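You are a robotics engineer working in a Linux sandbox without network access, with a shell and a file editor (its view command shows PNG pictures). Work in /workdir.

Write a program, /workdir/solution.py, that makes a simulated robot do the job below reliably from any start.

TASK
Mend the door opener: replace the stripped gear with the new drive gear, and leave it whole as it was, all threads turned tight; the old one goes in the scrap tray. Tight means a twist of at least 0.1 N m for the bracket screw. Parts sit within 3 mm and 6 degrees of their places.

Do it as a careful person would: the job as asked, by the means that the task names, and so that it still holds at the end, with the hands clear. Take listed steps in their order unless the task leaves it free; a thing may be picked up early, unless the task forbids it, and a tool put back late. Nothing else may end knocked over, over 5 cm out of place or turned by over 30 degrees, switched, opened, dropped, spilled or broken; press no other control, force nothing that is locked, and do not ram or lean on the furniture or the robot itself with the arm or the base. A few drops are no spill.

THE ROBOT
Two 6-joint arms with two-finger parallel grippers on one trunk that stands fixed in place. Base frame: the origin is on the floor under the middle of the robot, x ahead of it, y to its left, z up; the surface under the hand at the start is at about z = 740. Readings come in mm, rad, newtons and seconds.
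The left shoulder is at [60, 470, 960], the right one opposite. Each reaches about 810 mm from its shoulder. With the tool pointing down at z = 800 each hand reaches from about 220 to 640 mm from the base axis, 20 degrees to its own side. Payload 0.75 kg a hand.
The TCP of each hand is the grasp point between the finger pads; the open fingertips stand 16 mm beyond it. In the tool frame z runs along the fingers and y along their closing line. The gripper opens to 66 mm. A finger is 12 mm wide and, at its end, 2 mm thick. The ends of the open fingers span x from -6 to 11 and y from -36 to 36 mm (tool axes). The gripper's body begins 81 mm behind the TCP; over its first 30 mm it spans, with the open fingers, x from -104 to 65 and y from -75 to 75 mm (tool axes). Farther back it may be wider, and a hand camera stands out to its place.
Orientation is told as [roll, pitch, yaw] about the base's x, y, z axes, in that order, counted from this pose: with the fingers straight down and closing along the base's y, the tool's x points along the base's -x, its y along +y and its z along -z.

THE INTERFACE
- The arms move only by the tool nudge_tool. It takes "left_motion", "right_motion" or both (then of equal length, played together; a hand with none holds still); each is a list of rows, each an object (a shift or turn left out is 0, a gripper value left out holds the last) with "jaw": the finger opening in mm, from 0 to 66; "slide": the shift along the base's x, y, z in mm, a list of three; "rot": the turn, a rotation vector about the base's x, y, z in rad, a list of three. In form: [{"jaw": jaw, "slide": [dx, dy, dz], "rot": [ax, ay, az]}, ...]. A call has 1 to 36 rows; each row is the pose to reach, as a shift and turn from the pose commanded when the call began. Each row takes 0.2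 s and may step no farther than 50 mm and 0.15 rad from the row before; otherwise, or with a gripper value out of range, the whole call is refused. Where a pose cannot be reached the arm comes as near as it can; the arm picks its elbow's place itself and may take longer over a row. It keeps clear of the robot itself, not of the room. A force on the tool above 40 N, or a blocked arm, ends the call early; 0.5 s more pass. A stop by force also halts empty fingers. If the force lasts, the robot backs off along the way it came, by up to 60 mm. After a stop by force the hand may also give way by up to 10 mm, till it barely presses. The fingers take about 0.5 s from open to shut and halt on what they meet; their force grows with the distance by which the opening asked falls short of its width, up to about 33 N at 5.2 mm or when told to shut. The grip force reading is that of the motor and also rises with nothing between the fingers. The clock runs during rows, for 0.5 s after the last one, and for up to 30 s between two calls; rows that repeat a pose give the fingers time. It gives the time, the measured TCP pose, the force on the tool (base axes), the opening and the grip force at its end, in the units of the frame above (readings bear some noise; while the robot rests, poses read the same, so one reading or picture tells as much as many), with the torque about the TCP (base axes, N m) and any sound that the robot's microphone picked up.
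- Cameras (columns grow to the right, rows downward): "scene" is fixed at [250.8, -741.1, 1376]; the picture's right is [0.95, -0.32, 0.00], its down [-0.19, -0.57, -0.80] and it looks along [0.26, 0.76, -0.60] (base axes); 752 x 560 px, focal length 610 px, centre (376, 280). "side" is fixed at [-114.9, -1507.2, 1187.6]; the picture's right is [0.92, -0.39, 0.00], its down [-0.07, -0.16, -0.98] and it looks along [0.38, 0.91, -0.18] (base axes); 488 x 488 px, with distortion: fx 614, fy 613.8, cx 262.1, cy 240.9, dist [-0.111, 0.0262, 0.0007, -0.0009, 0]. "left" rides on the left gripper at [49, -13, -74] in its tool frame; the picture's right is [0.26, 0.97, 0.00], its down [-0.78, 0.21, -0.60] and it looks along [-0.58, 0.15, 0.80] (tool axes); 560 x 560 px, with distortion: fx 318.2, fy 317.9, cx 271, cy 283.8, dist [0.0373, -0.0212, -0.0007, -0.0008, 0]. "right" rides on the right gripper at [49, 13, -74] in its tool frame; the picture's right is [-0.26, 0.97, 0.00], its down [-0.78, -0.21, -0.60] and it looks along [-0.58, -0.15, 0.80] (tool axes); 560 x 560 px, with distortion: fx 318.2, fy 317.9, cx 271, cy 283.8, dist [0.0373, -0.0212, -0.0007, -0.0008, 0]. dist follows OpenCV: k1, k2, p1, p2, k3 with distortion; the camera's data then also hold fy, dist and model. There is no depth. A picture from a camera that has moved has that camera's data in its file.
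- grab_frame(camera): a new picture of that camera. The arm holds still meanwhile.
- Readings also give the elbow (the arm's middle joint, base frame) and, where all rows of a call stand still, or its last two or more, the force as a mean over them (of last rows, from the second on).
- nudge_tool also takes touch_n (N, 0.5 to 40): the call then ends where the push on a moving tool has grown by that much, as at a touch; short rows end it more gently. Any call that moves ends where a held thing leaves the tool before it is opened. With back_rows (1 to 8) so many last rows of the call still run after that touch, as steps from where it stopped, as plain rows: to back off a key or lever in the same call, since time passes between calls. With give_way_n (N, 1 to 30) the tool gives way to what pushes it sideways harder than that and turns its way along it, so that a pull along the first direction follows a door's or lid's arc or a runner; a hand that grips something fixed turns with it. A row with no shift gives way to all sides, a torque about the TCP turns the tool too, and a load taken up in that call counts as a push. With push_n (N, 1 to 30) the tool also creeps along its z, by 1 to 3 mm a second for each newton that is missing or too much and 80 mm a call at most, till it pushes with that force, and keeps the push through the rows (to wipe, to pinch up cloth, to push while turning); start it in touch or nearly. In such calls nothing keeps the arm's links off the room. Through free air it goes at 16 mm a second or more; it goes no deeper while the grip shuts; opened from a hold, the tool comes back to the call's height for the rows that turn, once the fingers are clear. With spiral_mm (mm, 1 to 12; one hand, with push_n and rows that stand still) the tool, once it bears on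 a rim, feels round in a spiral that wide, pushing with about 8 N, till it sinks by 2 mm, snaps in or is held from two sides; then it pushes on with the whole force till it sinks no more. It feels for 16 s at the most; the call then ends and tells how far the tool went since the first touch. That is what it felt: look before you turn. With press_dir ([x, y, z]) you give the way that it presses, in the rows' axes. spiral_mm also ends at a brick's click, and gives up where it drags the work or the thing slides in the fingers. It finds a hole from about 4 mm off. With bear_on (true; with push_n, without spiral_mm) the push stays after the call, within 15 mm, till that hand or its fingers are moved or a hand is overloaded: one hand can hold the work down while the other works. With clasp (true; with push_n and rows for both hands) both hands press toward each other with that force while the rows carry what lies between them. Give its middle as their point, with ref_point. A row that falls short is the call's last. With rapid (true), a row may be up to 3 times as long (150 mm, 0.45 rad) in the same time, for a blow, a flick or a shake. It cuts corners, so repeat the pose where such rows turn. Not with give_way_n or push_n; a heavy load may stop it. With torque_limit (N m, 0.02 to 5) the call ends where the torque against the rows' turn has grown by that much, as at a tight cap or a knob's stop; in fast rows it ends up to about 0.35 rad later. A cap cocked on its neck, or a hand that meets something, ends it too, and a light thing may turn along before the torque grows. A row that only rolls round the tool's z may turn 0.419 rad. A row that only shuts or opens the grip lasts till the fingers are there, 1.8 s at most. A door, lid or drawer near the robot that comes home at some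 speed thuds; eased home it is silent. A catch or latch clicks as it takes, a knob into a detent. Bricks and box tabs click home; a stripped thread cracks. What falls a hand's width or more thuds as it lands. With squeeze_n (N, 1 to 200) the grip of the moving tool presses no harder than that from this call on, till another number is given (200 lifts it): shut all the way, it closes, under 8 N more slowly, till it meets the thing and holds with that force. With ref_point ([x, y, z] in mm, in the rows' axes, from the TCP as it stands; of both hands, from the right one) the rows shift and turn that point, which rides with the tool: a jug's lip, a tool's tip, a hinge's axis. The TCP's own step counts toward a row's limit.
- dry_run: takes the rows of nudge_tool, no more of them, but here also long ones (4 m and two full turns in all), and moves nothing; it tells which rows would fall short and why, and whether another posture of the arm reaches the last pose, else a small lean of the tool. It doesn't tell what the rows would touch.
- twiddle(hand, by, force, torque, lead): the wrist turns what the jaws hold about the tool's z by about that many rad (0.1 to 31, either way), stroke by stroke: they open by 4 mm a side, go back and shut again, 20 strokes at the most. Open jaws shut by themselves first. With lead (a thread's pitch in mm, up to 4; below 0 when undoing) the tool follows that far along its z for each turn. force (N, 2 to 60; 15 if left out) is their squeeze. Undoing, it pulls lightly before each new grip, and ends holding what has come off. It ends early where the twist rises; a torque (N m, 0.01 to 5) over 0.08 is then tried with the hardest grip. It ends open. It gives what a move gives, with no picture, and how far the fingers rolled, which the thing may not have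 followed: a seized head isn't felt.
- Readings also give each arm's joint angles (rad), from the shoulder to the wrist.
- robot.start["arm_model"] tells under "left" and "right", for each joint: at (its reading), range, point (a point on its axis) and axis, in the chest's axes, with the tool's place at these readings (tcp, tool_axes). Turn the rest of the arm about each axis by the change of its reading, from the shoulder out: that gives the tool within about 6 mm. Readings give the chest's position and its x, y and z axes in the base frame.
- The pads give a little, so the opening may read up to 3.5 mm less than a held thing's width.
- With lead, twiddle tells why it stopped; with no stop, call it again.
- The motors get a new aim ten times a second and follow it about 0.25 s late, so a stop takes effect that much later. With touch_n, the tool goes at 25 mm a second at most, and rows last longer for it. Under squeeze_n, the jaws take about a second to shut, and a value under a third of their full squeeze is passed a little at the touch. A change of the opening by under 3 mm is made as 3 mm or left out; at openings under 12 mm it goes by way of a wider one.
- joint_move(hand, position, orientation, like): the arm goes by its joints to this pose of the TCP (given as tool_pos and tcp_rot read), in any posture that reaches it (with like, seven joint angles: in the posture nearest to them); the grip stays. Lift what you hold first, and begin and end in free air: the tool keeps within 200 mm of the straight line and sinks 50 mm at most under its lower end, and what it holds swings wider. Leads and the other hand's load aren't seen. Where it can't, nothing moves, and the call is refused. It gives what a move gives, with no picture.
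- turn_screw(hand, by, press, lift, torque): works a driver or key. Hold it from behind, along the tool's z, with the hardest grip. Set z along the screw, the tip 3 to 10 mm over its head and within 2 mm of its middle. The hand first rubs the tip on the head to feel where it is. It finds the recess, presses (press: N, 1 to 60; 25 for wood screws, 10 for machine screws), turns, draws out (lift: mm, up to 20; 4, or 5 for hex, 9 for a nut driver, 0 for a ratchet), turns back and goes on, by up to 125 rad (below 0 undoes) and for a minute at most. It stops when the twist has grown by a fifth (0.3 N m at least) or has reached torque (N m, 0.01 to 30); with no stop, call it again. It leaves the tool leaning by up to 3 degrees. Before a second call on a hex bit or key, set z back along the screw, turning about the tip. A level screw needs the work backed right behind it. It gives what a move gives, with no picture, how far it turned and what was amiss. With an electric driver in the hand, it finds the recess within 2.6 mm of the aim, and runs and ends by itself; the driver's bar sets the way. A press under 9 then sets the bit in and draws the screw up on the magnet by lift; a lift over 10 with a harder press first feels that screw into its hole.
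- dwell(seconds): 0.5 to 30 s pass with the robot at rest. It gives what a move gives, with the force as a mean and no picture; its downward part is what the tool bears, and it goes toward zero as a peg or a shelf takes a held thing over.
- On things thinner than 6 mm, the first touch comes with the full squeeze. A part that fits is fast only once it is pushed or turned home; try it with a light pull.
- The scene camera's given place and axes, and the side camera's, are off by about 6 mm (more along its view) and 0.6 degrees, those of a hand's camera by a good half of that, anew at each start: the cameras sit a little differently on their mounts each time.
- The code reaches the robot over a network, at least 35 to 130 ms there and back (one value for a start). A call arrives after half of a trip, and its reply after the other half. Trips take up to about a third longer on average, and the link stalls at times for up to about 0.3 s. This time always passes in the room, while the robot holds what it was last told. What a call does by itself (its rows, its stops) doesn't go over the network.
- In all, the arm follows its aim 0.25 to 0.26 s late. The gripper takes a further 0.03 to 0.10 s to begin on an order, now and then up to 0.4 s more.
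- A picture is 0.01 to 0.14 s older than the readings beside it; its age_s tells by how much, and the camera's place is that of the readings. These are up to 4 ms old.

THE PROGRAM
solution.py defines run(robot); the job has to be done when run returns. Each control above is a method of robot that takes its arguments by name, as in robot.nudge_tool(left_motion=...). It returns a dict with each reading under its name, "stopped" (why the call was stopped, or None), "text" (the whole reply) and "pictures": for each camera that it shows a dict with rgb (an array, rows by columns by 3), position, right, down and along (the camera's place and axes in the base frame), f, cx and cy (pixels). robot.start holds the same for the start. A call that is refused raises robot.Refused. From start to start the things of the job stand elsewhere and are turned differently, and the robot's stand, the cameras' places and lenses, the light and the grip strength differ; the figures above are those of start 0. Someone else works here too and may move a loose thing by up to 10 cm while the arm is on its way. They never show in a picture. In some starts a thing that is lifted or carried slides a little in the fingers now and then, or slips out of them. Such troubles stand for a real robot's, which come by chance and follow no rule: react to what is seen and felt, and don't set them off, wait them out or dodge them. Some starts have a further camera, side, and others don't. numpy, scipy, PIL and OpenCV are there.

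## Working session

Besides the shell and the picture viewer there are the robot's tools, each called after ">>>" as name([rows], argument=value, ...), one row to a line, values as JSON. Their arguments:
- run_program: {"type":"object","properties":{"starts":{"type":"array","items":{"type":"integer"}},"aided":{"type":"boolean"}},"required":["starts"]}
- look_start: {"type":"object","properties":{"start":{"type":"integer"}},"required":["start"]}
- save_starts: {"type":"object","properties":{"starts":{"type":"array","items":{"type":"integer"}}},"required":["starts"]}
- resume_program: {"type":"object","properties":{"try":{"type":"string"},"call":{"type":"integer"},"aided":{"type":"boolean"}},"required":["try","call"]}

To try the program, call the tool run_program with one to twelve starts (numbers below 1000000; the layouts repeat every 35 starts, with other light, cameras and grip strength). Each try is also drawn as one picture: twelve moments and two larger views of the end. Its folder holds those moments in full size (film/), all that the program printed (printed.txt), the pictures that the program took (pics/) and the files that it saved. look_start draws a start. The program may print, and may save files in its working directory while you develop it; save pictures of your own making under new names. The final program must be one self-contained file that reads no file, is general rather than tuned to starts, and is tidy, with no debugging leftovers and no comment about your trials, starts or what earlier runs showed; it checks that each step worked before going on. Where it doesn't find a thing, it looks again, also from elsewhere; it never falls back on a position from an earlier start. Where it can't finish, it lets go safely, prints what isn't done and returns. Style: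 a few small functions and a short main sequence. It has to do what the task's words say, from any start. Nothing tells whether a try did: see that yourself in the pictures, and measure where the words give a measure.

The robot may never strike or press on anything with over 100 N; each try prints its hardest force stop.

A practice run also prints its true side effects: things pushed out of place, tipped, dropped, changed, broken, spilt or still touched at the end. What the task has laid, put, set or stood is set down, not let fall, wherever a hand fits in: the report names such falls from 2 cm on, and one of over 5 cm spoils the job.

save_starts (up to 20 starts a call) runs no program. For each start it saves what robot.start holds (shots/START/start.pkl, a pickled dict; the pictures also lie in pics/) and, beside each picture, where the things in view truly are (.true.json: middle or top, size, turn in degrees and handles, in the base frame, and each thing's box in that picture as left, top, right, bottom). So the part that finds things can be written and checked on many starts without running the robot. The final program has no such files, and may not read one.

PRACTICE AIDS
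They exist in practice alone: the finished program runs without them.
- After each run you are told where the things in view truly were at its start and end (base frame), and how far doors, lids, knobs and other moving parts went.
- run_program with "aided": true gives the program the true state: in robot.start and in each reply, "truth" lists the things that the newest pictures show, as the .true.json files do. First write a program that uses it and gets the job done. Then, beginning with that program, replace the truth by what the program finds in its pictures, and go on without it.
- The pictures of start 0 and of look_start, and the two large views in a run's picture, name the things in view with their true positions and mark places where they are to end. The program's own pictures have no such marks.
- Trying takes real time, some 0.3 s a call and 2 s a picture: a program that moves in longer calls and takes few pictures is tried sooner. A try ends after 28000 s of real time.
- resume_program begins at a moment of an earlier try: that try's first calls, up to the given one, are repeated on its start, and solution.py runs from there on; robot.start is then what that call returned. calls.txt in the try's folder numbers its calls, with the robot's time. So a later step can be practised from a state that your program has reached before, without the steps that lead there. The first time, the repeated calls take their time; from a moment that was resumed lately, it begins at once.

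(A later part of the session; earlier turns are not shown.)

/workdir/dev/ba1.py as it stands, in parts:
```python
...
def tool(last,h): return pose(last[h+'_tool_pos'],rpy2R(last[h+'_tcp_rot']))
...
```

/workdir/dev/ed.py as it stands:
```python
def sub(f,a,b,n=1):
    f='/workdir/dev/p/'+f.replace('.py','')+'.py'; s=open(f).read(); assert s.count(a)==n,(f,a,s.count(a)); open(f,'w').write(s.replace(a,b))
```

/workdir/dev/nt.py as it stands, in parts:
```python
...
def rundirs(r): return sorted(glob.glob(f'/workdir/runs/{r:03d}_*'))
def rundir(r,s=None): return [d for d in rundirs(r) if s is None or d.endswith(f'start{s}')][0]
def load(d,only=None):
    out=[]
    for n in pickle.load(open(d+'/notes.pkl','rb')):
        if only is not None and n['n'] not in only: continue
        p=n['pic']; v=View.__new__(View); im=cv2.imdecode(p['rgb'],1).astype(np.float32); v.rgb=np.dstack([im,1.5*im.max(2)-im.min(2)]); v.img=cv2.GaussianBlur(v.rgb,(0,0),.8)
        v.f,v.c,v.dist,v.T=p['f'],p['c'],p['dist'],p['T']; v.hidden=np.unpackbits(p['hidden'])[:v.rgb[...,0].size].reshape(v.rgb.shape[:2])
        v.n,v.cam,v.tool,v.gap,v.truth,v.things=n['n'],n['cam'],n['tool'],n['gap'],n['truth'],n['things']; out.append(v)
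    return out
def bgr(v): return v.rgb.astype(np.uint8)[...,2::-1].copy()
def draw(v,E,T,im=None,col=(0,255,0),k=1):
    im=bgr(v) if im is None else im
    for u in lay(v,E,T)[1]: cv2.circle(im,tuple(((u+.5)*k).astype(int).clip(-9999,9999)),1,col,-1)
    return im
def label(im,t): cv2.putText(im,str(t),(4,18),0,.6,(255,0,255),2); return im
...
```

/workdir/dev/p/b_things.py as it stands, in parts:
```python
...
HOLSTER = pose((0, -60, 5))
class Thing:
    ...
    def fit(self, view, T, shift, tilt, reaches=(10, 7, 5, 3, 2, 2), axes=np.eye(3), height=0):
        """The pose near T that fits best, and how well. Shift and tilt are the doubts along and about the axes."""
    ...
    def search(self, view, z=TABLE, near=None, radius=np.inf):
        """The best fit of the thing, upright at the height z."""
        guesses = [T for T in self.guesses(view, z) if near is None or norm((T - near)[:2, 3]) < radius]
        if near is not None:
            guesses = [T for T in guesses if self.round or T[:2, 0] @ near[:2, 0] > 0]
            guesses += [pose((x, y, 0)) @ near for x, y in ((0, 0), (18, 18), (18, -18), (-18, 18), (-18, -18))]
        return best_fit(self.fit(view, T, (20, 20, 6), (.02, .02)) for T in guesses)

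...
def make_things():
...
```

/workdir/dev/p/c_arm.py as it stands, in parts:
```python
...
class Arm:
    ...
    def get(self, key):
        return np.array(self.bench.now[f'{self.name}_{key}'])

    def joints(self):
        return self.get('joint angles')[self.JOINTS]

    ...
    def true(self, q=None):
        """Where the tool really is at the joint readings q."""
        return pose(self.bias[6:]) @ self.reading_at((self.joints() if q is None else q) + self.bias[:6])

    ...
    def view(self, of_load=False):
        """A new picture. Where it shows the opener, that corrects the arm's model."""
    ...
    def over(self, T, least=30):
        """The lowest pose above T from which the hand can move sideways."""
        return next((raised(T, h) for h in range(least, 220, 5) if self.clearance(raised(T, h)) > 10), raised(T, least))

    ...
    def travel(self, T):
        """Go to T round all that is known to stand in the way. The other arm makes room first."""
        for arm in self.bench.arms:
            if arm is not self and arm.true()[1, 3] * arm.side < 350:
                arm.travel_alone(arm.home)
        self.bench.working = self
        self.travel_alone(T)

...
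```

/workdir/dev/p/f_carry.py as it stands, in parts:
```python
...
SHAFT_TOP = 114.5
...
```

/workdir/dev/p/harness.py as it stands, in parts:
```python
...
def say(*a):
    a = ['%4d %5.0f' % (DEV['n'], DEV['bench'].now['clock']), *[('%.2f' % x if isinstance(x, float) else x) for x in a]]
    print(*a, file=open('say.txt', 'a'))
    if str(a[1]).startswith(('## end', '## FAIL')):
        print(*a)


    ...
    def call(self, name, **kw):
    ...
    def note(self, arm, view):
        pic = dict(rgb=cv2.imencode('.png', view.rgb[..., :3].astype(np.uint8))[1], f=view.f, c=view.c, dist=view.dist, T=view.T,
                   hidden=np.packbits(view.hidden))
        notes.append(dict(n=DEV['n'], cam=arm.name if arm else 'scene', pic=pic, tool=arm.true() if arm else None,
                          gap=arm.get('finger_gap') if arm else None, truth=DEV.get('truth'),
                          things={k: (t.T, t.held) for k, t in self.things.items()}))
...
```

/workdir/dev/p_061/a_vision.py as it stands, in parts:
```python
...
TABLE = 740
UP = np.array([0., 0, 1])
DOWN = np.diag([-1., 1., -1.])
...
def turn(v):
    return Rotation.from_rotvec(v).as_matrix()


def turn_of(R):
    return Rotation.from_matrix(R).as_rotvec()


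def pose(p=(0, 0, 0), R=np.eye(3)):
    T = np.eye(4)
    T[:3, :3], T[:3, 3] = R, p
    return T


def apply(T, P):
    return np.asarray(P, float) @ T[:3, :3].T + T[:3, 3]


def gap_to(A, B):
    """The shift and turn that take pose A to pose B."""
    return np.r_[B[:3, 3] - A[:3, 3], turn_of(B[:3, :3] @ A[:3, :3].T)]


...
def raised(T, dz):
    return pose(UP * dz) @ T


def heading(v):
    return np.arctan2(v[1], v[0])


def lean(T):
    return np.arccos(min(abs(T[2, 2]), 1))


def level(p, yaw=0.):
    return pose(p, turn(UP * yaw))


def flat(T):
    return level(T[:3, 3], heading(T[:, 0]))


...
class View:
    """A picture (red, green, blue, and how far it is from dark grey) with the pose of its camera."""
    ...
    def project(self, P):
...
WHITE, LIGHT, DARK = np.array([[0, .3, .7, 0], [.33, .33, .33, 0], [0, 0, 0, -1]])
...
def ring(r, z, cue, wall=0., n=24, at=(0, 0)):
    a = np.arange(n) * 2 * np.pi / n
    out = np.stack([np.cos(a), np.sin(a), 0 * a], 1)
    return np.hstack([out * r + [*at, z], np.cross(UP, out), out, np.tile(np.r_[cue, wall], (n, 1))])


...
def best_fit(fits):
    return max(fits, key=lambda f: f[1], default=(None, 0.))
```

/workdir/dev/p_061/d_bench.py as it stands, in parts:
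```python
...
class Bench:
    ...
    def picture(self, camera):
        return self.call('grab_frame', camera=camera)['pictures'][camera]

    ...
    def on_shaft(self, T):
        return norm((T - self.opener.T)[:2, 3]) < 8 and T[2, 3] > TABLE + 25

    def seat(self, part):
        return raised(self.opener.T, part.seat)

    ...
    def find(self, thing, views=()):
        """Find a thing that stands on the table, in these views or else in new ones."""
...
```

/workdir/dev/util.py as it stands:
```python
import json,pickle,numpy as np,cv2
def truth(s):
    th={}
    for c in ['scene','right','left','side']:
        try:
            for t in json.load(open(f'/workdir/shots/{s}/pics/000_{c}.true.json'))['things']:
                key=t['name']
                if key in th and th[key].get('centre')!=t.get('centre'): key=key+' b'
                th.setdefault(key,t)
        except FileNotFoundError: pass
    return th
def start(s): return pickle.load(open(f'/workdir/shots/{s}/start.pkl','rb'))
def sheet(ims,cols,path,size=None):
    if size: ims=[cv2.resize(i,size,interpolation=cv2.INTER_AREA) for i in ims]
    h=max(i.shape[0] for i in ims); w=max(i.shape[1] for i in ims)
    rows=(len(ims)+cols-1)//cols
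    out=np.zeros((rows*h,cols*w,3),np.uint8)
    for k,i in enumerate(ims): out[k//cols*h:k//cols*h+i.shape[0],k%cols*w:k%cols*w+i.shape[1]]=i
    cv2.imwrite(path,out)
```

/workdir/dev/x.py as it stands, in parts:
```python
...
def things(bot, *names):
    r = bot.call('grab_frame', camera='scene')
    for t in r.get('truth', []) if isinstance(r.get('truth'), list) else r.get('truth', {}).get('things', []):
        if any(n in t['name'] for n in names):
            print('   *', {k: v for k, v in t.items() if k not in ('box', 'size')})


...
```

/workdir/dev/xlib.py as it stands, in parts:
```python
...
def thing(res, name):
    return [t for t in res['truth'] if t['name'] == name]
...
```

```bash
cd /workdir/dev; cat > g14.py <<'E'
"""camera pose of each picture against the last reading"""
from nt import *
import json,os
allv=[]
for run in map(int,sys.argv[1:]):
  for d in rundirs(run):
    L=pickle.load(open(d+'/log.pkl','rb')); calls=[l for l in open(d+'/calls.txt')]
    for h in ('left','right'):
        fs=sorted(glob.glob(d+f'/pics/*_{h}.json'),key=lambda f:int(os.path.basename(f).split('_')[0]))[1:]
        prev=None; R=[]
        for i,n,kw,r in L:
            if 'left_tool_pos' in r: prev=r
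            if n=='grab_frame' and kw['camera']==h: R.append((i,pose(prev[h+'_tool_pos'],Rotation.from_euler('xyz',prev[h+'_tcp_rot']).as_matrix()@DOWN)))
        if len(R)!=len(fs): print('count',d,len(R),len(fs)); continue
        M=[]
        for (i,T),f in zip(R,fs):
            j=json.load(open(f)); M.append(inv(T)@pose(j['position'],turn(turn_of(np.array([j['right'],j['down'],j['along']]).T))))
        m=M[0]
        for (i,T),A in zip(R,M):
            g=gap_to(m,A); allv.append((norm(g[:3]),np.degrees(norm(g[3:]))))
            if norm(g[:3])>1.2 or norm(g[3:])>.01: print(d[-11:],h,i,g[:3],np.degrees(g[3:]))
A=np.array(allv); print(len(A),np.percentile(A,[50,90,99],axis=0))
E
python3 g14.py 65 64 59 | tail -40
```

```text
059_start31 right 580 [-1.39  0.11  0.26] [-0.04  0.09 -0.  ]
059_start31 right 582 [-1.47  0.2   0.29] [-0.06  0.09  0.06]
059_start31 right 584 [-1.2   0.47  0.04] [0.01 0.09 0.02]
059_start31 right 587 [-1.43 -0.09  0.36] [-0.08 -0.03 -0.03]
059_start31 right 589 [-1.52 -0.06  0.38] [-0.07  0.11 -0.  ]
059_start31 right 593 [-1.61  0.09  0.44] [ 0.02 -0.01 -0.02]
059_start31 right 606 [-1.43 -0.17  0.48] [ 0.    0.08 -0.04]
059_start31 right 608 [-1.58  0.07  0.23] [-0.02  0.08 -0.  ]
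059_start31 right 610 [-1.36  0.37  0.55] [-0.02  0.04  0.  ]
059_start31 right 614 [-1.33  0.23  0.03] [0.02 0.04 0.02]
059_start32 left 74 [-0.85  1.39 -0.16] [-0.09  0.07  0.22]
059_start32 left 115 [-1.16  1.12 -0.13] [-0.15  0.06  0.06]
059_start32 left 150 [-1.01  1.23 -0.13] [-0.1   0.04  0.1 ]
059_start32 left 161 [-1.17  1.55 -0.05] [-0.08  0.12  0.2 ]
059_start32 left 187 [-1.1   1.25 -0.2 ] [-0.14  0.12  0.14]
059_start32 left 213 [-1.    1.42 -0.71] [-0.18  0.07  0.16]
059_start32 left 218 [-1.21  0.96 -0.43] [-0.08  0.09  0.1 ]
059_start32 left 245 [-1.21  0.43 -0.29] [-0.09  0.09  0.05]
059_start32 left 296 [-0.94  1.07 -0.08] [-0.06  0.05  0.09]
059_start32 left 323 [-1.31  0.73  0.06] [-0.06  0.04  0.06]
059_start32 left 328 [-1.21  0.67 -0.33] [-0.09  0.09  0.06]
059_start32 left 339 [-1.16  0.68 -0.1 ] [-0.11  0.03  0.05]
059_start32 left 362 [-1.07  0.67 -0.13] [-0.07  0.06  0.01]
059_start32 left 373 [-1.16  1.14 -0.67] [-0.07  0.06  0.08]
059_start32 left 407 [-0.83  1.39  0.06] [-0.1   0.08  0.22]
059_start32 left 447 [-1.41  1.43 -0.39] [-0.15  0.11  0.04]
059_start32 left 452 [-0.26  0.63  1.38] [0.05 0.46 0.02]
059_start32 left 458 [-1.21  1.08 -0.18] [-0.09  0.05  0.14]
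059_start32 left 484 [-1.28  1.21  0.03] [-0.07  0.11  0.1 ]
059_start32 left 512 [-1.33  1.65 -0.14] [-0.16  0.1   0.21]
059_start32 right 523 [-0.37 -1.26  0.39] [0.07 0.11 0.03]
059_start32 right 525 [ 0.05 -1.24  0.23] [0.03 0.14 0.03]
059_start32 right 531 [-0.21 -1.21  0.35] [0.06 0.09 0.03]
059_start32 right 533 [-0.18 -1.17  0.22] [ 0.05  0.14 -0.03]
059_start32 right 556 [-0.06 -1.27  0.63] [ 0.02  0.17 -0.03]
059_start32 right 563 [ 0.2  -1.16  0.75] [ 0.05  0.07 -0.03]
059_start32 right 565 [-0.38 -1.35  0.9 ] [0.06 0.16 0.01]
1982 [[0.77 0.1 ]
 [1.42 0.17]
 [1.96 0.29]]
```

```bash
cd /workdir/dev; sed -i 's/m=M\[0\]/m=np.median(M,0); m[:3,:3]=turn(turn_of(m[:3,:3]))/; s/if norm(g\[:3\])>1.2 or/if norm(g[:3])>1.8 or/' g14.py; python3 g14.py 65 64 59 | tail -22
```

```text
065_start26 left 67 [ 0.78  0.04 -3.29] [ 0.03 -0.11  0.02]
1982 [[0.51 0.07]
 [1.01 0.14]
 [1.43 0.28]]
```

```bash
cd /workdir/dev; python3 - <<'E'
from nt import *
vs=load(rundir(65,26),{47,67}); th=make_things(); ims=[]
for v in vs:
    im=bgr(v); draw(v,th['opener'].edges,v.things['opener'][0],im,(255,255,0)); draw(v,th['sprocket'].edges,v.things['sprocket'][0],im); ims.append(label(im,v.n)); print(v.tool.round(2), v.T.round(2))
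sheet(ims,2,'/workdir/dev/a.png')
E
```

```text
[[ -0.65   0.76   0.09 448.  ]
 [  0.75   0.65  -0.1   18.86]
 [ -0.13   0.    -0.99 884.53]
 [  0.     0.     0.     1.  ]] [[  0.57   0.61   0.56 401.8 ]
 [  0.82  -0.39  -0.41  56.78]
 [ -0.03   0.69  -0.72 951.25]
 [  0.     0.     0.     1.  ]]
[[ -0.64   0.76   0.1  447.96]
 [  0.75   0.65  -0.12  15.92]
 [ -0.16   0.    -0.99 896.51]
 [  0.     0.     0.     1.  ]] [[  0.57   0.59   0.57 400.65]
 [  0.82  -0.38  -0.43  55.35]
 [ -0.04   0.71  -0.7  961.56]
 [  0.     0.     0.     1.  ]]
```

View /workdir/dev/a.png

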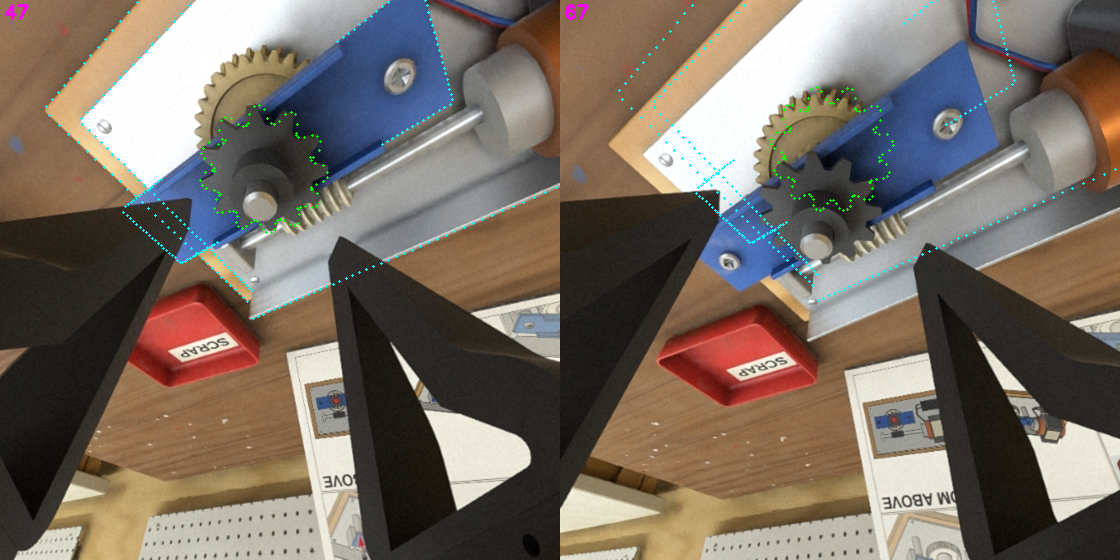

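```bash
cd /workdir/dev; cat > x32.py <<'E'
def extra(bench):
    arm = bench.left
    for k in range(4):
        b = arm.bias.copy(); v = arm.view(); say('J', arm.joints(), arm.get('tool_pos'), arm.get('ft_force'), arm.picture['position'], arm.picture['age_s'], v.located)
        if k: bench.call('dwell', seconds=.5)
E
python3 mp.py from=65:26:c66 x=x32
```

```text
resume 065_start26 call 66
```

>>> resume_program(try="065_start26", call=66, aided=true)

```text
start 26: the program ran to its end; ended at 116 s after 7 calls; force stops 0; side effects: none; picture: runs/066_start26/film.png
truly, at the start (base frame, mm): new drive gear middle [585.0, 292.0, 755.0], turned 28.0 degrees; bearing bracket middle [450.0, 10.0, 818.0], turned -90.0 degrees; chain sprocket middle [450.0, 10.0, 833.0], turned -90.0 degrees; bracket screw middle [450.0, 68.0, 811.0], turned -90.0 degrees; bracket screw middle [450.0, -48.0, 811.0], turned -90.0 degrees; shaft cap middle [450.0, 10.0, 851.0], turned -90.0 degrees; stripped gear middle [450.0, 10.0, 789.0], turned -90.0 degrees; scrap tray inside top [578.0, -189.0, 744.0], turned -7.0 degrees; cross screwdriver middle [398.0, -365.0, 848.0], turned -110.0 degrees; screw block middle [397.0, -301.0, 775.0], turned -92.0 degrees; scrap tray middle [578.0, -189.0, 754.0], turned -97.0 degrees
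truly, at the end (base frame, mm): new drive gear middle [585.0, 292.0, 755.0], turned 28.0 degrees; bearing bracket middle [450.0, 10.0, 818.0], turned -90.0 degrees; chain sprocket middle [450.0, 10.0, 833.0], turned -93.0 degrees; bracket screw middle [450.0, 68.0, 811.0], turned -90.0 degrees; bracket screw middle [450.0, -48.0, 811.0], turned -90.0 degrees; shaft cap middle [334.0, 13.0, 748.0], turned -98.0 degrees; stripped gear middle [450.0, 10.0, 789.0], turned -90.0 degrees; scrap tray inside top [578.0, -189.0, 744.0], turned -7.0 degrees; cross screwdriver middle [398.0, -365.0, 848.0], turned -110.0 degrees; scrap tray middle [578.0, -189.0, 754.0], turned -97.0 degrees; screw block middle [397.0, -301.0, 775.0], turned -92.0 degrees; leaflet middle [798.0, 72.0, 873.0], turned -101.0 degrees
  66   112 ## end 17 cpu 0.32
```

```bash
cd /workdir/dev; cat /workdir/runs/066*/say.txt | cut -c1-220; sed -n 62,72p /workdir/runs/065_start26/calls.txt | cut -c1-250
```

```text
  66   112 ## end 17 cpu 0.32
  67   112   locate left [-0.1  -0.07 -0.09] [ 0.    0.02 -0.01] 0.10 [0.3  0.33 0.56]
  67   112 J [ 0.86  0.96  0.58 -0.02  1.49 -0.02] [455.1  15.1 893.3] [-6.2  6.  -2.6] [407.9  50.9 964.3] 0.04 False
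  68   112   locate left [ 0.04  0.03 -0.01] [ 0. -0.  0.] 0.04 [0.39 0.42 0.56]
  68   112 J [ 0.86  0.96  0.58 -0.02  1.49 -0.02] [455.1  15.1 893.3] [-6.2  6.  -2.6] [407.8  51.2 962.8] 0.04 False
  70   114   locate left [-0.01  0.06  0.05] [-0.01 -0.   -0.03] 0.91 [0.18 0.23 0.2 ]
  70   114 J [ 0.86  0.96  0.58 -0.02  1.5  -0.02] [454.5  15.6 897. ] [-9.2 10.1 -2.1] [408.   50.6 964.8] 0.04 True
  72   115   locate left [-0.05  0.13 -0.09] [ 0.03  0.03 -0.02] 0.91 [0.18 0.21 0.19]
  72   115 J [ 0.86  0.96  0.58 -0.02  1.5  -0.02] [454.6  15.5 897.1] [-9.1  9.7 -1.2] [408.   50.5 964.8] 0.04 True
62 108.4 s grab_frame
63 108.6 s grab_frame
64 109.7 s nudge_tool
65 111.1 s nudge_tool
66 112.2 s nudge_tool
67 112.3 s grab_frame
68 112.6 s grab_frame
69 115.8 s nudge_tool
70 115.9 s grab_frame
71 116.4 s grab_frame
72 119.1 s nudge_tool
```

```bash
cd /workdir/dev; python3 - <<'E'
from nt import *
vs=load(rundir(66,26)); th=make_things(); ims=[]
for v in vs[:3]:
    im=bgr(v); draw(v,th['opener'].edges,v.things['opener'][0],im,(255,255,0)); ims.append(label(im,v.n)); print(v.T[:3].round(2).ravel())
sheet(ims,3,'/workdir/dev/a.png')
E
```

```text
[  0.57   0.59   0.57 400.85   0.82  -0.38  -0.43  55.35  -0.04   0.71  -0.7  961.56]
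[  0.57   0.59   0.57 400.85   0.82  -0.38  -0.43  55.35  -0.04   0.71  -0.7  961.56]
[  0.57   0.59   0.57 400.27   0.82  -0.38  -0.43  55.91  -0.04   0.71  -0.7  965.3 ]
```

View /workdir/dev/a.png

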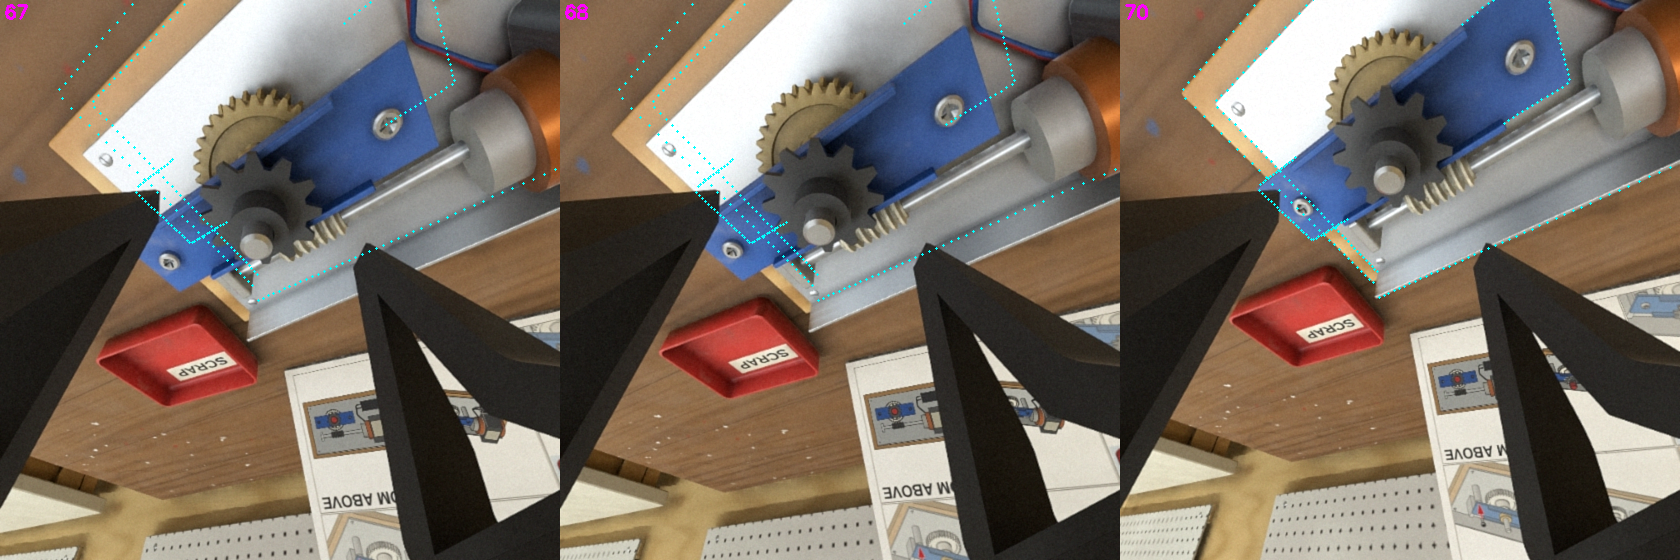

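```bash
cd /workdir/dev; python3 - <<'E'
from ed import sub
sub('d_bench', """    def picture(self, camera):
        return""", """    def picture(self, camera):
        self.call('dwell', seconds=.5)
        return""")
sub('h_driver', """        v = View(arm.bench.picture(arm.name), arm.true() @ arm.mount); arm.bench.note(arm, v)  #D
""", "")
sub('a_vision', """def flat(T):
    return level(T[:3, 3], heading(T[:, 0]))
""", """def flat(T):
    return level(T[:3, 3], heading(T[:, 0]))


def spun(T, yaw):
    \"\"\"The pose T turned about its own axis to face that way.\"\"\"
    return T @ level((0, 0, 0), heading(T[:3, :2].T @ [np.cos(yaw), np.sin(yaw), 0]))
""")
sub('b_things', """    def grips(self):""", """    def aslant(self, view, near):
        \"\"\"The best fit of the thing, tilted any way, about the level pose near.\"\"\"
        tilts = [np.zeros(3), *.4 * ring(1, 0, LIGHT, n=8)[:, :3]]
        T, _ = best_fit(self.fit(view, near @ pose(R=turn(tilt)), (8, 8, 12), (.15, .15)) for tilt in tilts)
        return self.fit(view, T, (4, 4, 8), (.15, .15))

    def grips(self):""")
E
cat > g15.py <<'E'
from nt import *
th=make_things(); t=th[sys.argv[1]]; ims=[]
for a in sys.argv[2:]:
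    r,s,n=map(int,a.split(':')); v=[v for v in load(rundir(r,s),range(n,n+12)) if v.n>=n and v.cam!='scene'][0]; O=v.things['opener'][0]
    T,g=t.aslant(v,raised(O,SHAFT_TOP-8)); tr=[x for x in v.truth if sys.argv[1] in x['name'] and 'screw' not in x['name']][0]
    print(a,round(g,2),apply(T,UP*t.height/2)-O[:3,3],np.degrees(lean(T)).round(),tr['centre'],tr['tilt'])
    c=v.project(T[:3,3]).astype(int); h=int(abs(v.project(apply(T,np.array(t.hull)*1.25))-c).max()); k=300/(2*h)
    im=cv2.resize(bgr(v),None,fx=k,fy=k,interpolation=cv2.INTER_CUBIC); im=draw(v,t.edges,T,im,k=k)
    im=cv2.getRectSubPix(im,(300,300),tuple(map(float,c*k))); ims.append(label(im,a+' %.2f'%g))
sheet(ims,min(len(ims),4),'/workdir/dev/a.png')
E
python3 g15.py sprocket 65:0:56 65:2:59 65:22:55 65:5:53 65:6:89 65:1:54 65:23:55 65:4:53
```

```text
65:0:56 0.9 [ -1.58  -1.89 114.23] 20.0 [449.0, -42.0, 854.0] 21
65:2:59 0.92 [ -1.83   2.54 114.65] 23.0 [449.0, 63.0, 854.0] 26
65:22:55 0.88 [ -2.59  -1.18 115.77] 19.0 [448.0, -142.0, 854.0] 22
65:5:53 0.82 [ -2.38  -3.04 115.04] 28.0 [398.0, -44.0, 854.0] 31
65:6:89 0.89 [ -1.65   2.18 114.09] 21.0 [399.0, 12.0, 854.0] 22
65:1:54 0.73 [-2.25 -0.26 94.43] 13.0 [450.0, -90.0, 833.0] 0
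65:23:55 0.29 [ -3.49   2.27 107.57] 29.0 [329.0, -128.0, 767.0] 0
65:4:53 0.3 [  0.53  -1.62 105.99] 4.0 [249.0, 121.0, 748.0] 0
```

View /workdir/dev/a.png

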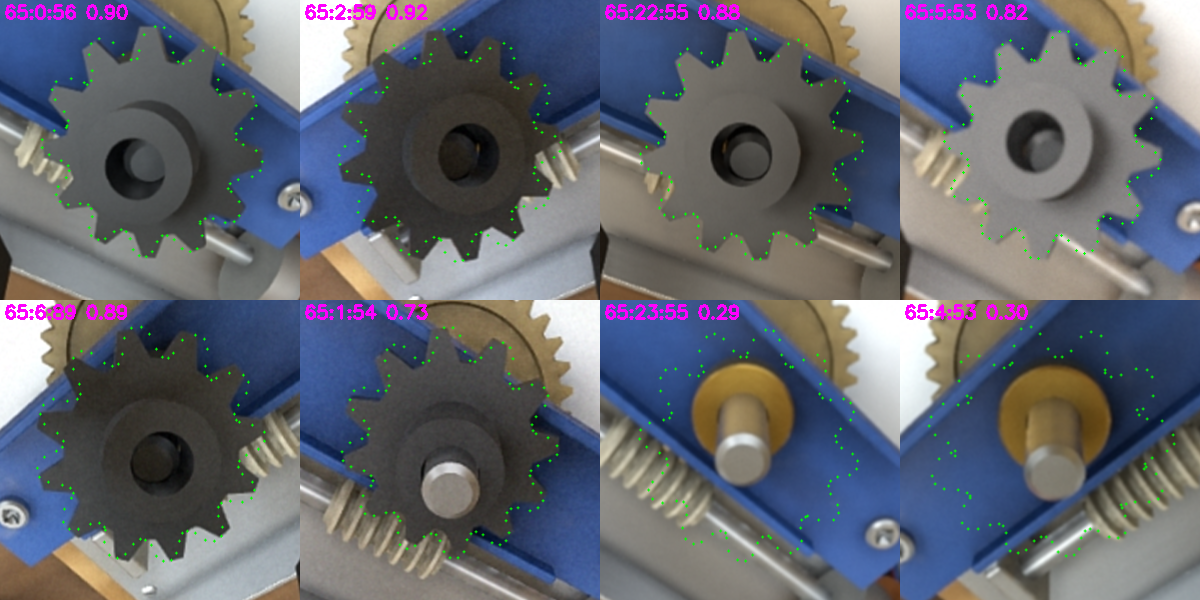

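```bash
cd /workdir/dev; python3 - <<'E'
from ed import sub
sub('e_move', "for option in [level(T[:3, 3], ahead + yaw) for yaw in", "for option in [spun(T, ahead + yaw) for yaw in")
sub('f_carry', "    start = level(part.T[:3, 3], heading((start if part.round else part.T)[:, 0]))\n", "    start = spun(part.T, heading(start[:, 0])) if part.round else part.T\n")
sub('f_carry', """    if good > .48:
        part.T = flat(T)
    return good > .48
""", """    if good > .48:
        part.T = flat(T)
    return part.fell and spot_aslant(view, part, flat(T), max(good + .12, .6)) or good > .48
""")
sub('f_carry', """def spot(arm, part):
""", """def spot_aslant(view, part, near, least):
    T, good = part.aslant(view, near)
    say('aslant', part.name, T[:3, 3], np.degrees(lean(T)), good)  #D
    if good > least:
        part.T = T
    return good > least


def spot(arm, part):
""")
sub('f_carry', "    if norm((thing.T - was)[:2, 3]) > 20:\n", "    if norm((thing.T - was)[:3, 3]) > 20 or abs(lean(thing.T) - lean(was)) > .15:\n")
sub('f_carry', "    arm.load, part.T = None, place\n", "    arm.load, part.T, part.fell = None, place, False\n")
sub('b_things', "detail, standoff, T, held, misses = None, 15, None, None, 0", "detail, standoff, T, held, misses, fell = None, 15, None, None, 0, False")
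sub('f_carry', """def recover(bench):
""", """def track(arm, part):
    \"\"\"Find a part that has fallen: in its place, caught aslant on the shaft, or wherever it has come to lie.\"\"\"
    bench, part.fell = arm.bench, True
    top = raised(bench.opener.T, SHAFT_TOP - 8)
    for place in part.places:
        shaft = bench.on_shaft(place)
        part.T = bench.seat(part) if shaft else place
        arm.travel(arm.over(level((top if shaft else place)[:3, 3], heading(place[:, 0])) @ part.grip, 40))
        if spot(arm, part) or shaft and spot_aslant(arm.view(), part, top, .6):
            return
    bench.find(part, heights=LEDGES)


def recover(bench):
""")
sub('f_carry', """        for part.T in part.places:
            arm.travel(arm.over(part.T @ part.grip, 40))
            if part is bench.driver or spot(arm, part):
                break
        else:
            bench.find(part)
""", """        if part is bench.driver:
            part.T = bench.block.T @ HOLSTER
        else:
            track(arm, part)
""")
sub('f_carry', "SHAFT_TOP = 114.5\n", "SHAFT_TOP, LEDGES = 114.5, (0, 18, 50, 82)\n")
sub('d_bench', """    def find(self, thing, views=()):
        \"\"\"Find a thing that stands on the table, in these views or else in new ones.\"\"\"""", """    def find(self, thing, views=(), heights=(0,)):
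        \"\"\"Find a thing that stands at one of these heights over the table, in these views or else in new ones.\"\"\"""")
sub('d_bench', """            T, good = thing.search(view)
""", """            T, good, z = best_fit((*thing.search(view, TABLE + z), TABLE + z) for z in heights)
""")
sub('d_bench', "raised(flat(T), TABLE - T[2, 3])", "raised(flat(T), z - T[2, 3])")
sub('harness', "('T', 'held', 'grip', 'places', 'misses')", "('T', 'held', 'grip', 'places', 'misses', 'fell')")
E
python3 mp.py only=0,1,2 drop=2,0,44,1,860
```

```text
(no output)
```

>>> run_program(starts=[0,2,5,6,22,23,26,3,11,13], aided=true)

```text
start 0: the program ran to its end; ended at 149 s after 103 calls; force stops 0; side effects: none; picture: runs/067_start0/film.png
truly, at the start (base frame, mm): new drive gear middle [483.0, 324.0, 755.0], turned -6.0 degrees; bearing bracket middle [450.0, -40.0, 818.0], turned -90.0 degrees; chain sprocket middle [450.0, -40.0, 833.0], turned -90.0 degrees; bracket screw middle [450.0, -98.0, 811.0], turned -90.0 degrees; shaft cap middle [450.0, -40.0, 851.0], turned -90.0 degrees; stripped gear middle [450.0, -40.0, 789.0], turned -90.0 degrees; scrap tray inside top [547.0, -323.0, 744.0], turned 4.0 degrees; cross screwdriver middle [424.0, -339.0, 848.0], turned -96.0 degrees; screw block middle [408.0, -278.0, 775.0], turned -78.0 degrees; scrap tray middle [547.0, -323.0, 754.0], turned -86.0 degrees
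truly, at the end (base frame, mm): new drive gear middle [483.0, 324.0, 755.0], turned -6.0 degrees; bearing bracket middle [450.0, -40.0, 818.0], turned -90.0 degrees; chain sprocket middle [293.0, 12.0, 748.0], turned -68.0 degrees; bracket screw middle [450.0, 18.0, 811.0], turned -90.0 degrees; bracket screw middle [450.0, -98.0, 811.0], turned -90.0 degrees; shaft cap middle [339.0, -40.0, 748.0], turned -82.0 degrees; stripped gear middle [450.0, -40.0, 789.0], turned -90.0 degrees; scrap tray inside top [547.0, -323.0, 744.0], turned 4.0 degrees; screw block middle [408.0, -278.0, 775.0], turned -78.0 degrees; cross screwdriver middle [424.0, -339.0, 848.0], turned -96.0 degrees; scrap tray middle [547.0, -323.0, 754.0], turned -86.0 degrees
 103   148 ## end 17 cpu 13.65

start 2: the program ran to its end; ended at 140 s after 99 calls; force stops 0; side effects: none; picture: runs/067_start2/film.png
truly, at the start (base frame, mm): new drive gear middle [603.0, 124.0, 755.0], turned 151.0 degrees; bearing bracket middle [450.0, 60.0, 818.0], turned -90.0 degrees; chain sprocket middle [450.0, 60.0, 833.0], turned -90.0 degrees; bracket screw middle [450.0, 118.0, 811.0], turned -90.0 degrees; bracket screw middle [450.0, 2.0, 811.0], turned -90.0 degrees; shaft cap middle [450.0, 60.0, 851.0], turned -90.0 degrees; stripped gear middle [450.0, 60.0, 789.0], turned -90.0 degrees; scrap tray inside top [627.0, -147.0, 744.0], turned 11.0 degrees; cross screwdriver middle [332.0, -287.0, 848.0], turned -124.0 degrees; screw block middle [346.0, -225.0, 775.0], turned -106.0 degrees; scrap tray middle [627.0, -147.0, 754.0], turned -79.0 degrees
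truly, at the end (base frame, mm): new drive gear middle [603.0, 124.0, 755.0], turned 151.0 degrees; bearing bracket middle [450.0, 60.0, 818.0], turned -90.0 degrees; chain sprocket middle [310.0, -23.0, 748.0], turned -109.0 degrees; bracket screw middle [450.0, 118.0, 811.0], turned -90.0 degrees; bracket screw middle [450.0, 2.0, 811.0], turned -90.0 degrees; shaft cap middle [335.0, 62.0, 748.0], turned -99.0 degrees; stripped gear middle [450.0, 60.0, 789.0], turned -90.0 degrees; scrap tray inside top [627.0, -147.0, 744.0], turned 11.0 degrees; screw block middle [346.0, -225.0, 775.0], turned -106.0 degrees; cross screwdriver middle [332.0, -287.0, 848.0], turned -124.0 degrees; scrap tray middle [627.0, -147.0, 754.0], turned -79.0 degrees
  99   140 ## end 17 cpu 9.46

start 5: the program ran to its end; ended at 150 s after 98 calls; force stops 0; side effects: none; picture: runs/067_start5/film.png
truly, at the start (base frame, mm): new drive gear middle [399.0, 272.0, 755.0], turned -113.0 degrees; bearing bracket middle [400.0, -40.0, 818.0], turned -90.0 degrees; chain sprocket middle [400.0, -40.0, 833.0], turned -90.0 degrees; bracket screw middle [400.0, 18.0, 811.0], turned -90.0 degrees; bracket screw middle [400.0, -98.0, 811.0], turned -90.0 degrees; shaft cap middle [400.0, -40.0, 851.0], turned -90.0 degrees; stripped gear middle [400.0, -40.0, 789.0], turned -90.0 degrees; scrap tray inside top [538.0, -281.0, 744.0], turned -7.0 degrees; cross screwdriver middle [424.0, -335.0, 848.0], turned -105.0 degrees; screw block middle [418.0, -272.0, 775.0], turned -87.0 degrees; scrap tray middle [538.0, -281.0, 754.0], turned -97.0 degrees
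truly, at the end (base frame, mm): new drive gear middle [399.0, 272.0, 755.0], turned -113.0 degrees; bearing bracket middle [400.0, -40.0, 818.0], turned -90.0 degrees; chain sprocket middle [279.0, 42.0, 748.0], turned -75.0 degrees; bracket screw middle [400.0, 18.0, 811.0], turned -90.0 degrees; bracket screw middle [400.0, -98.0, 811.0], turned -90.0 degrees; shaft cap middle [288.0, -63.0, 748.0], turned -82.0 degrees; stripped gear middle [400.0, -40.0, 789.0], turned -90.0 degrees; scrap tray inside top [538.0, -281.0, 744.0], turned -7.0 degrees; cross screwdriver middle [424.0, -335.0, 848.0], turned -105.0 degrees; screw block middle [418.0, -272.0, 775.0], turned -87.0 degrees; scrap tray middle [538.0, -281.0, 754.0], turned -97.0 degrees
  98   150 ## end 17 cpu 12.09

start 6: the program ran to its end; ended at 226 s after 160 calls; force stops 0; side effects: none; picture: runs/067_start6/film.png
truly, at the start (base frame, mm): new drive gear middle [635.0, 357.0, 755.0], turned 88.0 degrees; bearing bracket middle [400.0, 10.0, 818.0], turned -90.0 degrees; chain sprocket middle [400.0, 10.0, 833.0], turned -90.0 degrees; bracket screw middle [400.0, 68.0, 811.0], turned -90.0 degrees; bracket screw middle [400.0, -48.0, 811.0], turned -90.0 degrees; shaft cap middle [400.0, 10.0, 851.0], turned -90.0 degrees; stripped gear middle [400.0, 10.0, 789.0], turned -90.0 degrees; scrap tray inside top [520.0, -204.0, 744.0], turned 21.0 degrees; cross screwdriver middle [294.0, -321.0, 848.0], turned -114.0 degrees; screw block middle [299.0, -258.0, 775.0], turned -96.0 degrees; scrap tray middle [520.0, -204.0, 754.0], turned -69.0 degrees; leaflet middle [719.0, -56.0, 873.0], turned -87.0 degrees
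truly, at the end (base frame, mm): new drive gear middle [635.0, 357.0, 755.0], turned 88.0 degrees; bearing bracket middle [400.0, 10.0, 818.0], turned -90.0 degrees; chain sprocket middle [268.0, 132.0, 748.0], turned -106.0 degrees; bracket screw middle [400.0, 68.0, 811.0], turned -90.0 degrees; bracket screw middle [400.0, -48.0, 811.0], turned -90.0 degrees; shaft cap middle [291.0, 22.0, 748.0], turned -99.0 degrees; stripped gear middle [400.0, 10.0, 789.0], turned -90.0 degrees; scrap tray inside top [520.0, -204.0, 744.0], turned 21.0 degrees; cross screwdriver middle [294.0, -321.0, 848.0], turned -114.0 degrees; screw block middle [299.0, -258.0, 775.0], turned -96.0 degrees; scrap tray middle [520.0, -204.0, 754.0], turned -69.0 degrees
 160   225 ## end 17 cpu 19.24

start 22: the program ran to its end; ended at 169 s after 130 calls; force stops 0; side effects: none; picture: runs/067_start22/film.png
truly, at the start (base frame, mm): new drive gear middle [487.0, 181.0, 755.0], turned -106.0 degrees; bearing bracket middle [450.0, -140.0, 818.0], turned -90.0 degrees; chain sprocket middle [450.0, -140.0, 833.0], turned -90.0 degrees; bracket screw middle [450.0, -82.0, 811.0], turned -90.0 degrees; bracket screw middle [450.0, -198.0, 811.0], turned -90.0 degrees; shaft cap middle [450.0, -140.0, 851.0], turned -90.0 degrees; stripped gear middle [450.0, -140.0, 789.0], turned -90.0 degrees; scrap tray inside top [562.0, -351.0, 744.0], turned -17.0 degrees; cross screwdriver middle [384.0, -501.0, 848.0], turned -78.0 degrees; screw block middle [349.0, -447.0, 775.0], turned -60.0 degrees
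truly, at the end (base frame, mm): new drive gear middle [487.0, 181.0, 755.0], turned -106.0 degrees; bearing bracket middle [450.0, -140.0, 818.0], turned -90.0 degrees; chain sprocket middle [445.0, -182.0, 826.0], turned 64.0 degrees; bracket screw middle [450.0, -82.0, 811.0], turned -90.0 degrees; bracket screw middle [450.0, -198.0, 811.0], turned -90.0 degrees; shaft cap middle [334.0, -131.0, 748.0], turned -80.0 degrees; stripped gear middle [450.0, -140.0, 789.0], turned -90.0 degrees; scrap tray inside top [562.0, -351.0, 744.0], turned -17.0 degrees; cross screwdriver middle [384.0, -501.0, 848.0], turned -78.0 degrees; screw block middle [349.0, -447.0, 775.0], turned -60.0 degrees; scrap tray middle [562.0, -351.0, 754.0], turned -107.0 degrees
<run_path>.Failed: the sprocket was not found
 130   169 ## FAILED in 2

start 23: the program ran to its end; ended at 163 s after 97 calls; force stops 0; side effects: none; picture: runs/067_start23/film.png
truly, at the start (base frame, mm): new drive gear middle [505.0, 149.0, 755.0], turned 157.0 degrees; bearing bracket middle [350.0, -40.0, 818.0], turned -90.0 degrees; chain sprocket middle [350.0, -40.0, 833.0], turned -90.0 degrees; bracket screw middle [350.0, 18.0, 811.0], turned -90.0 degrees; bracket screw middle [350.0, -98.0, 811.0], turned -90.0 degrees; shaft cap middle [350.0, -40.0, 851.0], turned -90.0 degrees; stripped gear middle [350.0, -40.0, 789.0], turned -90.0 degrees; scrap tray inside top [496.0, -286.0, 744.0], turned -14.0 degrees; cross screwdriver middle [325.0, -303.0, 848.0], turned -111.0 degrees; screw block middle [325.0, -240.0, 775.0], turned -93.0 degrees; scrap tray middle [496.0, -286.0, 754.0], turned -104.0 degrees; leaflet middle [709.0, -2.0, 873.0], turned -87.0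 degrees
truly, at the end (base frame, mm): new drive gear middle [505.0, 149.0, 755.0], turned 157.0 degrees; bearing bracket middle [350.0, -40.0, 818.0], turned -90.0 degrees; chain sprocket middle [283.0, -402.0, 748.0], turned -128.0 degrees; bracket screw middle [350.0, 18.0, 811.0], turned -90.0 degrees; bracket screw middle [350.0, -98.0, 811.0], turned -90.0 degrees; shaft cap middle [255.0, -173.0, 748.0], turned -129.0 degrees; stripped gear middle [350.0, -40.0, 789.0], turned -90.0 degrees; scrap tray inside top [496.0, -286.0, 744.0], turned -14.0 degrees; cross screwdriver middle [325.0, -303.0, 848.0], turned -108.0 degrees; screw block middle [327.0, -240.0, 775.0], turned -94.0 degrees; scrap tray middle [496.0, -286.0, 754.0], turned -104.0 degrees
  97   163 ## end 17 cpu 24.07

start 26: the program ran to its end; ended at 189 s after 120 calls; force stops 0; side effects: none; picture: runs/067_start26/film.png
truly, at the start (base frame, mm): new drive gear middle [585.0, 292.0, 755.0], turned 28.0 degrees; bearing bracket middle [450.0, 10.0, 818.0], turned -90.0 degrees; chain sprocket middle [450.0, 10.0, 833.0], turned -90.0 degrees; bracket screw middle [450.0, 68.0, 811.0], turned -90.0 degrees; bracket screw middle [450.0, -48.0, 811.0], turned -90.0 degrees; shaft cap middle [450.0, 10.0, 851.0], turned -90.0 degrees; stripped gear middle [450.0, 10.0, 789.0], turned -90.0 degrees; scrap tray inside top [578.0, -189.0, 744.0], turned -7.0 degrees; cross screwdriver middle [398.0, -365.0, 848.0], turned -110.0 degrees; screw block middle [397.0, -301.0, 775.0], turned -92.0 degrees; scrap tray middle [578.0, -189.0, 754.0], turned -97.0 degrees
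truly, at the end (base frame, mm): new drive gear middle [585.0, 292.0, 755.0], turned 28.0 degrees; bearing bracket middle [450.0, 10.0, 818.0], turned -90.0 degrees; chain sprocket middle [311.0, -71.0, 748.0], turned -102.0 degrees; bracket screw middle [450.0, 68.0, 811.0], turned -90.0 degrees; bracket screw middle [450.0, -48.0, 811.0], turned -90.0 degrees; shaft cap middle [335.0, 12.0, 748.0], turned -99.0 degrees; stripped gear middle [450.0, 10.0, 789.0], turned -90.0 degrees; scrap tray inside top [578.0, -189.0, 744.0], turned -7.0 degrees; screw block middle [397.0, -301.0, 775.0], turned -92.0 degrees; scrap tray middle [578.0, -189.0, 754.0], turned -97.0 degrees; cross screwdriver middle [398.0, -365.0, 848.0], turned -110.0 degrees
 120   189 ## end 17 cpu 19.14

start 3: the program ran to its end; ended at 165 s after 110 calls; force stops 0; side effects: none; picture: runs/067_start3/film.png
truly, at the start (base frame, mm): new drive gear middle [480.0, 429.0, 755.0], turned -46.0 degrees; bearing bracket middle [450.0, 60.0, 818.0], turned -90.0 degrees; chain sprocket middle [450.0, 60.0, 833.0], turned -90.0 degrees; bracket screw middle [450.0, 118.0, 811.0], turned -90.0 degrees; bracket screw middle [450.0, 2.0, 811.0], turned -90.0 degrees; shaft cap middle [450.0, 60.0, 851.0], turned -90.0 degrees; stripped gear middle [450.0, 60.0, 789.0], turned -90.0 degrees; scrap tray inside top [545.0, -194.0, 744.0], turned 16.0 degrees; cross screwdriver middle [352.0, -187.0, 848.0], turned -95.0 degrees; screw block middle [334.0, -126.0, 775.0], turned -77.0 degrees; scrap tray middle [545.0, -194.0, 754.0], turned -74.0 degrees
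truly, at the end (base frame, mm): new drive gear middle [480.0, 429.0, 755.0], turned -46.0 degrees; bearing bracket middle [450.0, 60.0, 818.0], turned -90.0 degrees; chain sprocket middle [307.0, 167.0, 748.0], turned -91.0 degrees; bracket screw middle [450.0, 118.0, 811.0], turned -90.0 degrees; bracket screw middle [450.0, 2.0, 811.0], turned -90.0 degrees; shaft cap middle [340.0, 62.0, 748.0], turned -99.0 degrees; stripped gear middle [450.0, 60.0, 789.0], turned -90.0 degrees; scrap tray inside top [545.0, -194.0, 744.0], turned 16.0 degrees; screw block middle [334.0, -126.0, 775.0], turned -77.0 degrees; cross screwdriver middle [352.0, -187.0, 848.0], turned -95.0 degrees; scrap tray middle [545.0, -194.0, 754.0], turned -74.0 degrees
 110   165 ## end 17 cpu 15.35

start 11: the program ran to its end; ended at 170 s after 131 calls; force stops 0; side effects: none; picture: runs/067_start11/film.png
truly, at the start (base frame, mm): new drive gear middle [670.0, 300.0, 755.0], turned -31.0 degrees; bearing bracket middle [450.0, -90.0, 818.0], turned -90.0 degrees; chain sprocket middle [450.0, -90.0, 833.0], turned -90.0 degrees; bracket screw middle [450.0, -32.0, 811.0], turned -90.0 degrees; bracket screw middle [450.0, -148.0, 811.0], turned -90.0 degrees; shaft cap middle [450.0, -90.0, 851.0], turned -90.0 degrees; stripped gear middle [450.0, -90.0, 789.0], turned -90.0 degrees; scrap tray inside top [519.0, -331.0, 744.0], turned -7.0 degrees; cross screwdriver middle [352.0, -446.0, 848.0], turned -130.0 degrees; screw block middle [373.0, -386.0, 775.0], turned -112.0 degrees
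truly, at the end (base frame, mm): new drive gear middle [670.0, 300.0, 755.0], turned -31.0 degrees; bearing bracket middle [450.0, -90.0, 818.0], turned -90.0 degrees; chain sprocket middle [444.0, -138.0, 827.0], turned 83.0 degrees; bracket screw middle [450.0, -148.0, 811.0], turned -90.0 degrees; shaft cap middle [341.0, -96.0, 748.0], turned -82.0 degrees; stripped gear middle [450.0, -90.0, 789.0], turned -90.0 degrees; scrap tray inside top [519.0, -331.0, 744.0], turned -7.0 degrees; cross screwdriver middle [352.0, -446.0, 848.0], turned -130.0 degrees; screw block middle [373.0, -386.0, 775.0], turned -112.0 degrees; scrap tray middle [519.0, -331.0, 754.0], turned -97.0 degrees
<run_path>.Failed: the sprocket was not found
 131   170 ## FAILED in 2

start 13: the program ran to its end; ended at 148 s after 97 calls; force stops 0; side effects: none; picture: runs/067_start13/film.png
truly, at the start (base frame, mm): new drive gear middle [551.0, 277.0, 755.0], turned 89.0 degrees; bearing bracket middle [350.0, 60.0, 818.0], turned -90.0 degrees; chain sprocket middle [350.0, 60.0, 833.0], turned -90.0 degrees; bracket screw middle [350.0, 118.0, 811.0], turned -90.0 degrees; bracket screw middle [350.0, 2.0, 811.0], turned -90.0 degrees; shaft cap middle [350.0, 60.0, 851.0], turned -90.0 degrees; stripped gear middle [350.0, 60.0, 789.0], turned -90.0 degrees; scrap tray inside top [476.0, -155.0, 744.0], turned -33.0 degrees; cross screwdriver middle [334.0, -264.0, 848.0], turned -98.0 degrees; screw block middle [320.0, -202.0, 775.0], turned -80.0 degrees; scrap tray middle [476.0, -155.0, 754.0], turned -123.0 degrees; leaflet middle [710.0, -8.0, 873.0], turned -81.0 degrees
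truly, at the end (base frame, mm): new drive gear middle [551.0, 277.0, 755.0], turned 89.0 degrees; bearing bracket middle [350.0, 60.0, 818.0], turned -90.0 degrees; chain sprocket middle [319.0, 331.0, 748.0], turned -64.0 degrees; bracket screw middle [350.0, 118.0, 811.0], turned -90.0 degrees; bracket screw middle [350.0, 2.0, 811.0], turned -90.0 degrees; shaft cap middle [255.0, -77.0, 748.0], turned -66.0 degrees; stripped gear middle [350.0, 60.0, 789.0], turned -90.0 degrees; scrap tray inside top [476.0, -155.0, 744.0], turned -33.0 degrees; cross screwdriver middle [334.0, -264.0, 848.0], turned -98.0 degrees; screw block middle [320.0, -202.0, 775.0], turned -80.0 degrees; scrap tray middle [476.0, -155.0, 754.0], turned -123.0 degrees
  97   148 ## end 17 cpu 16.07
```

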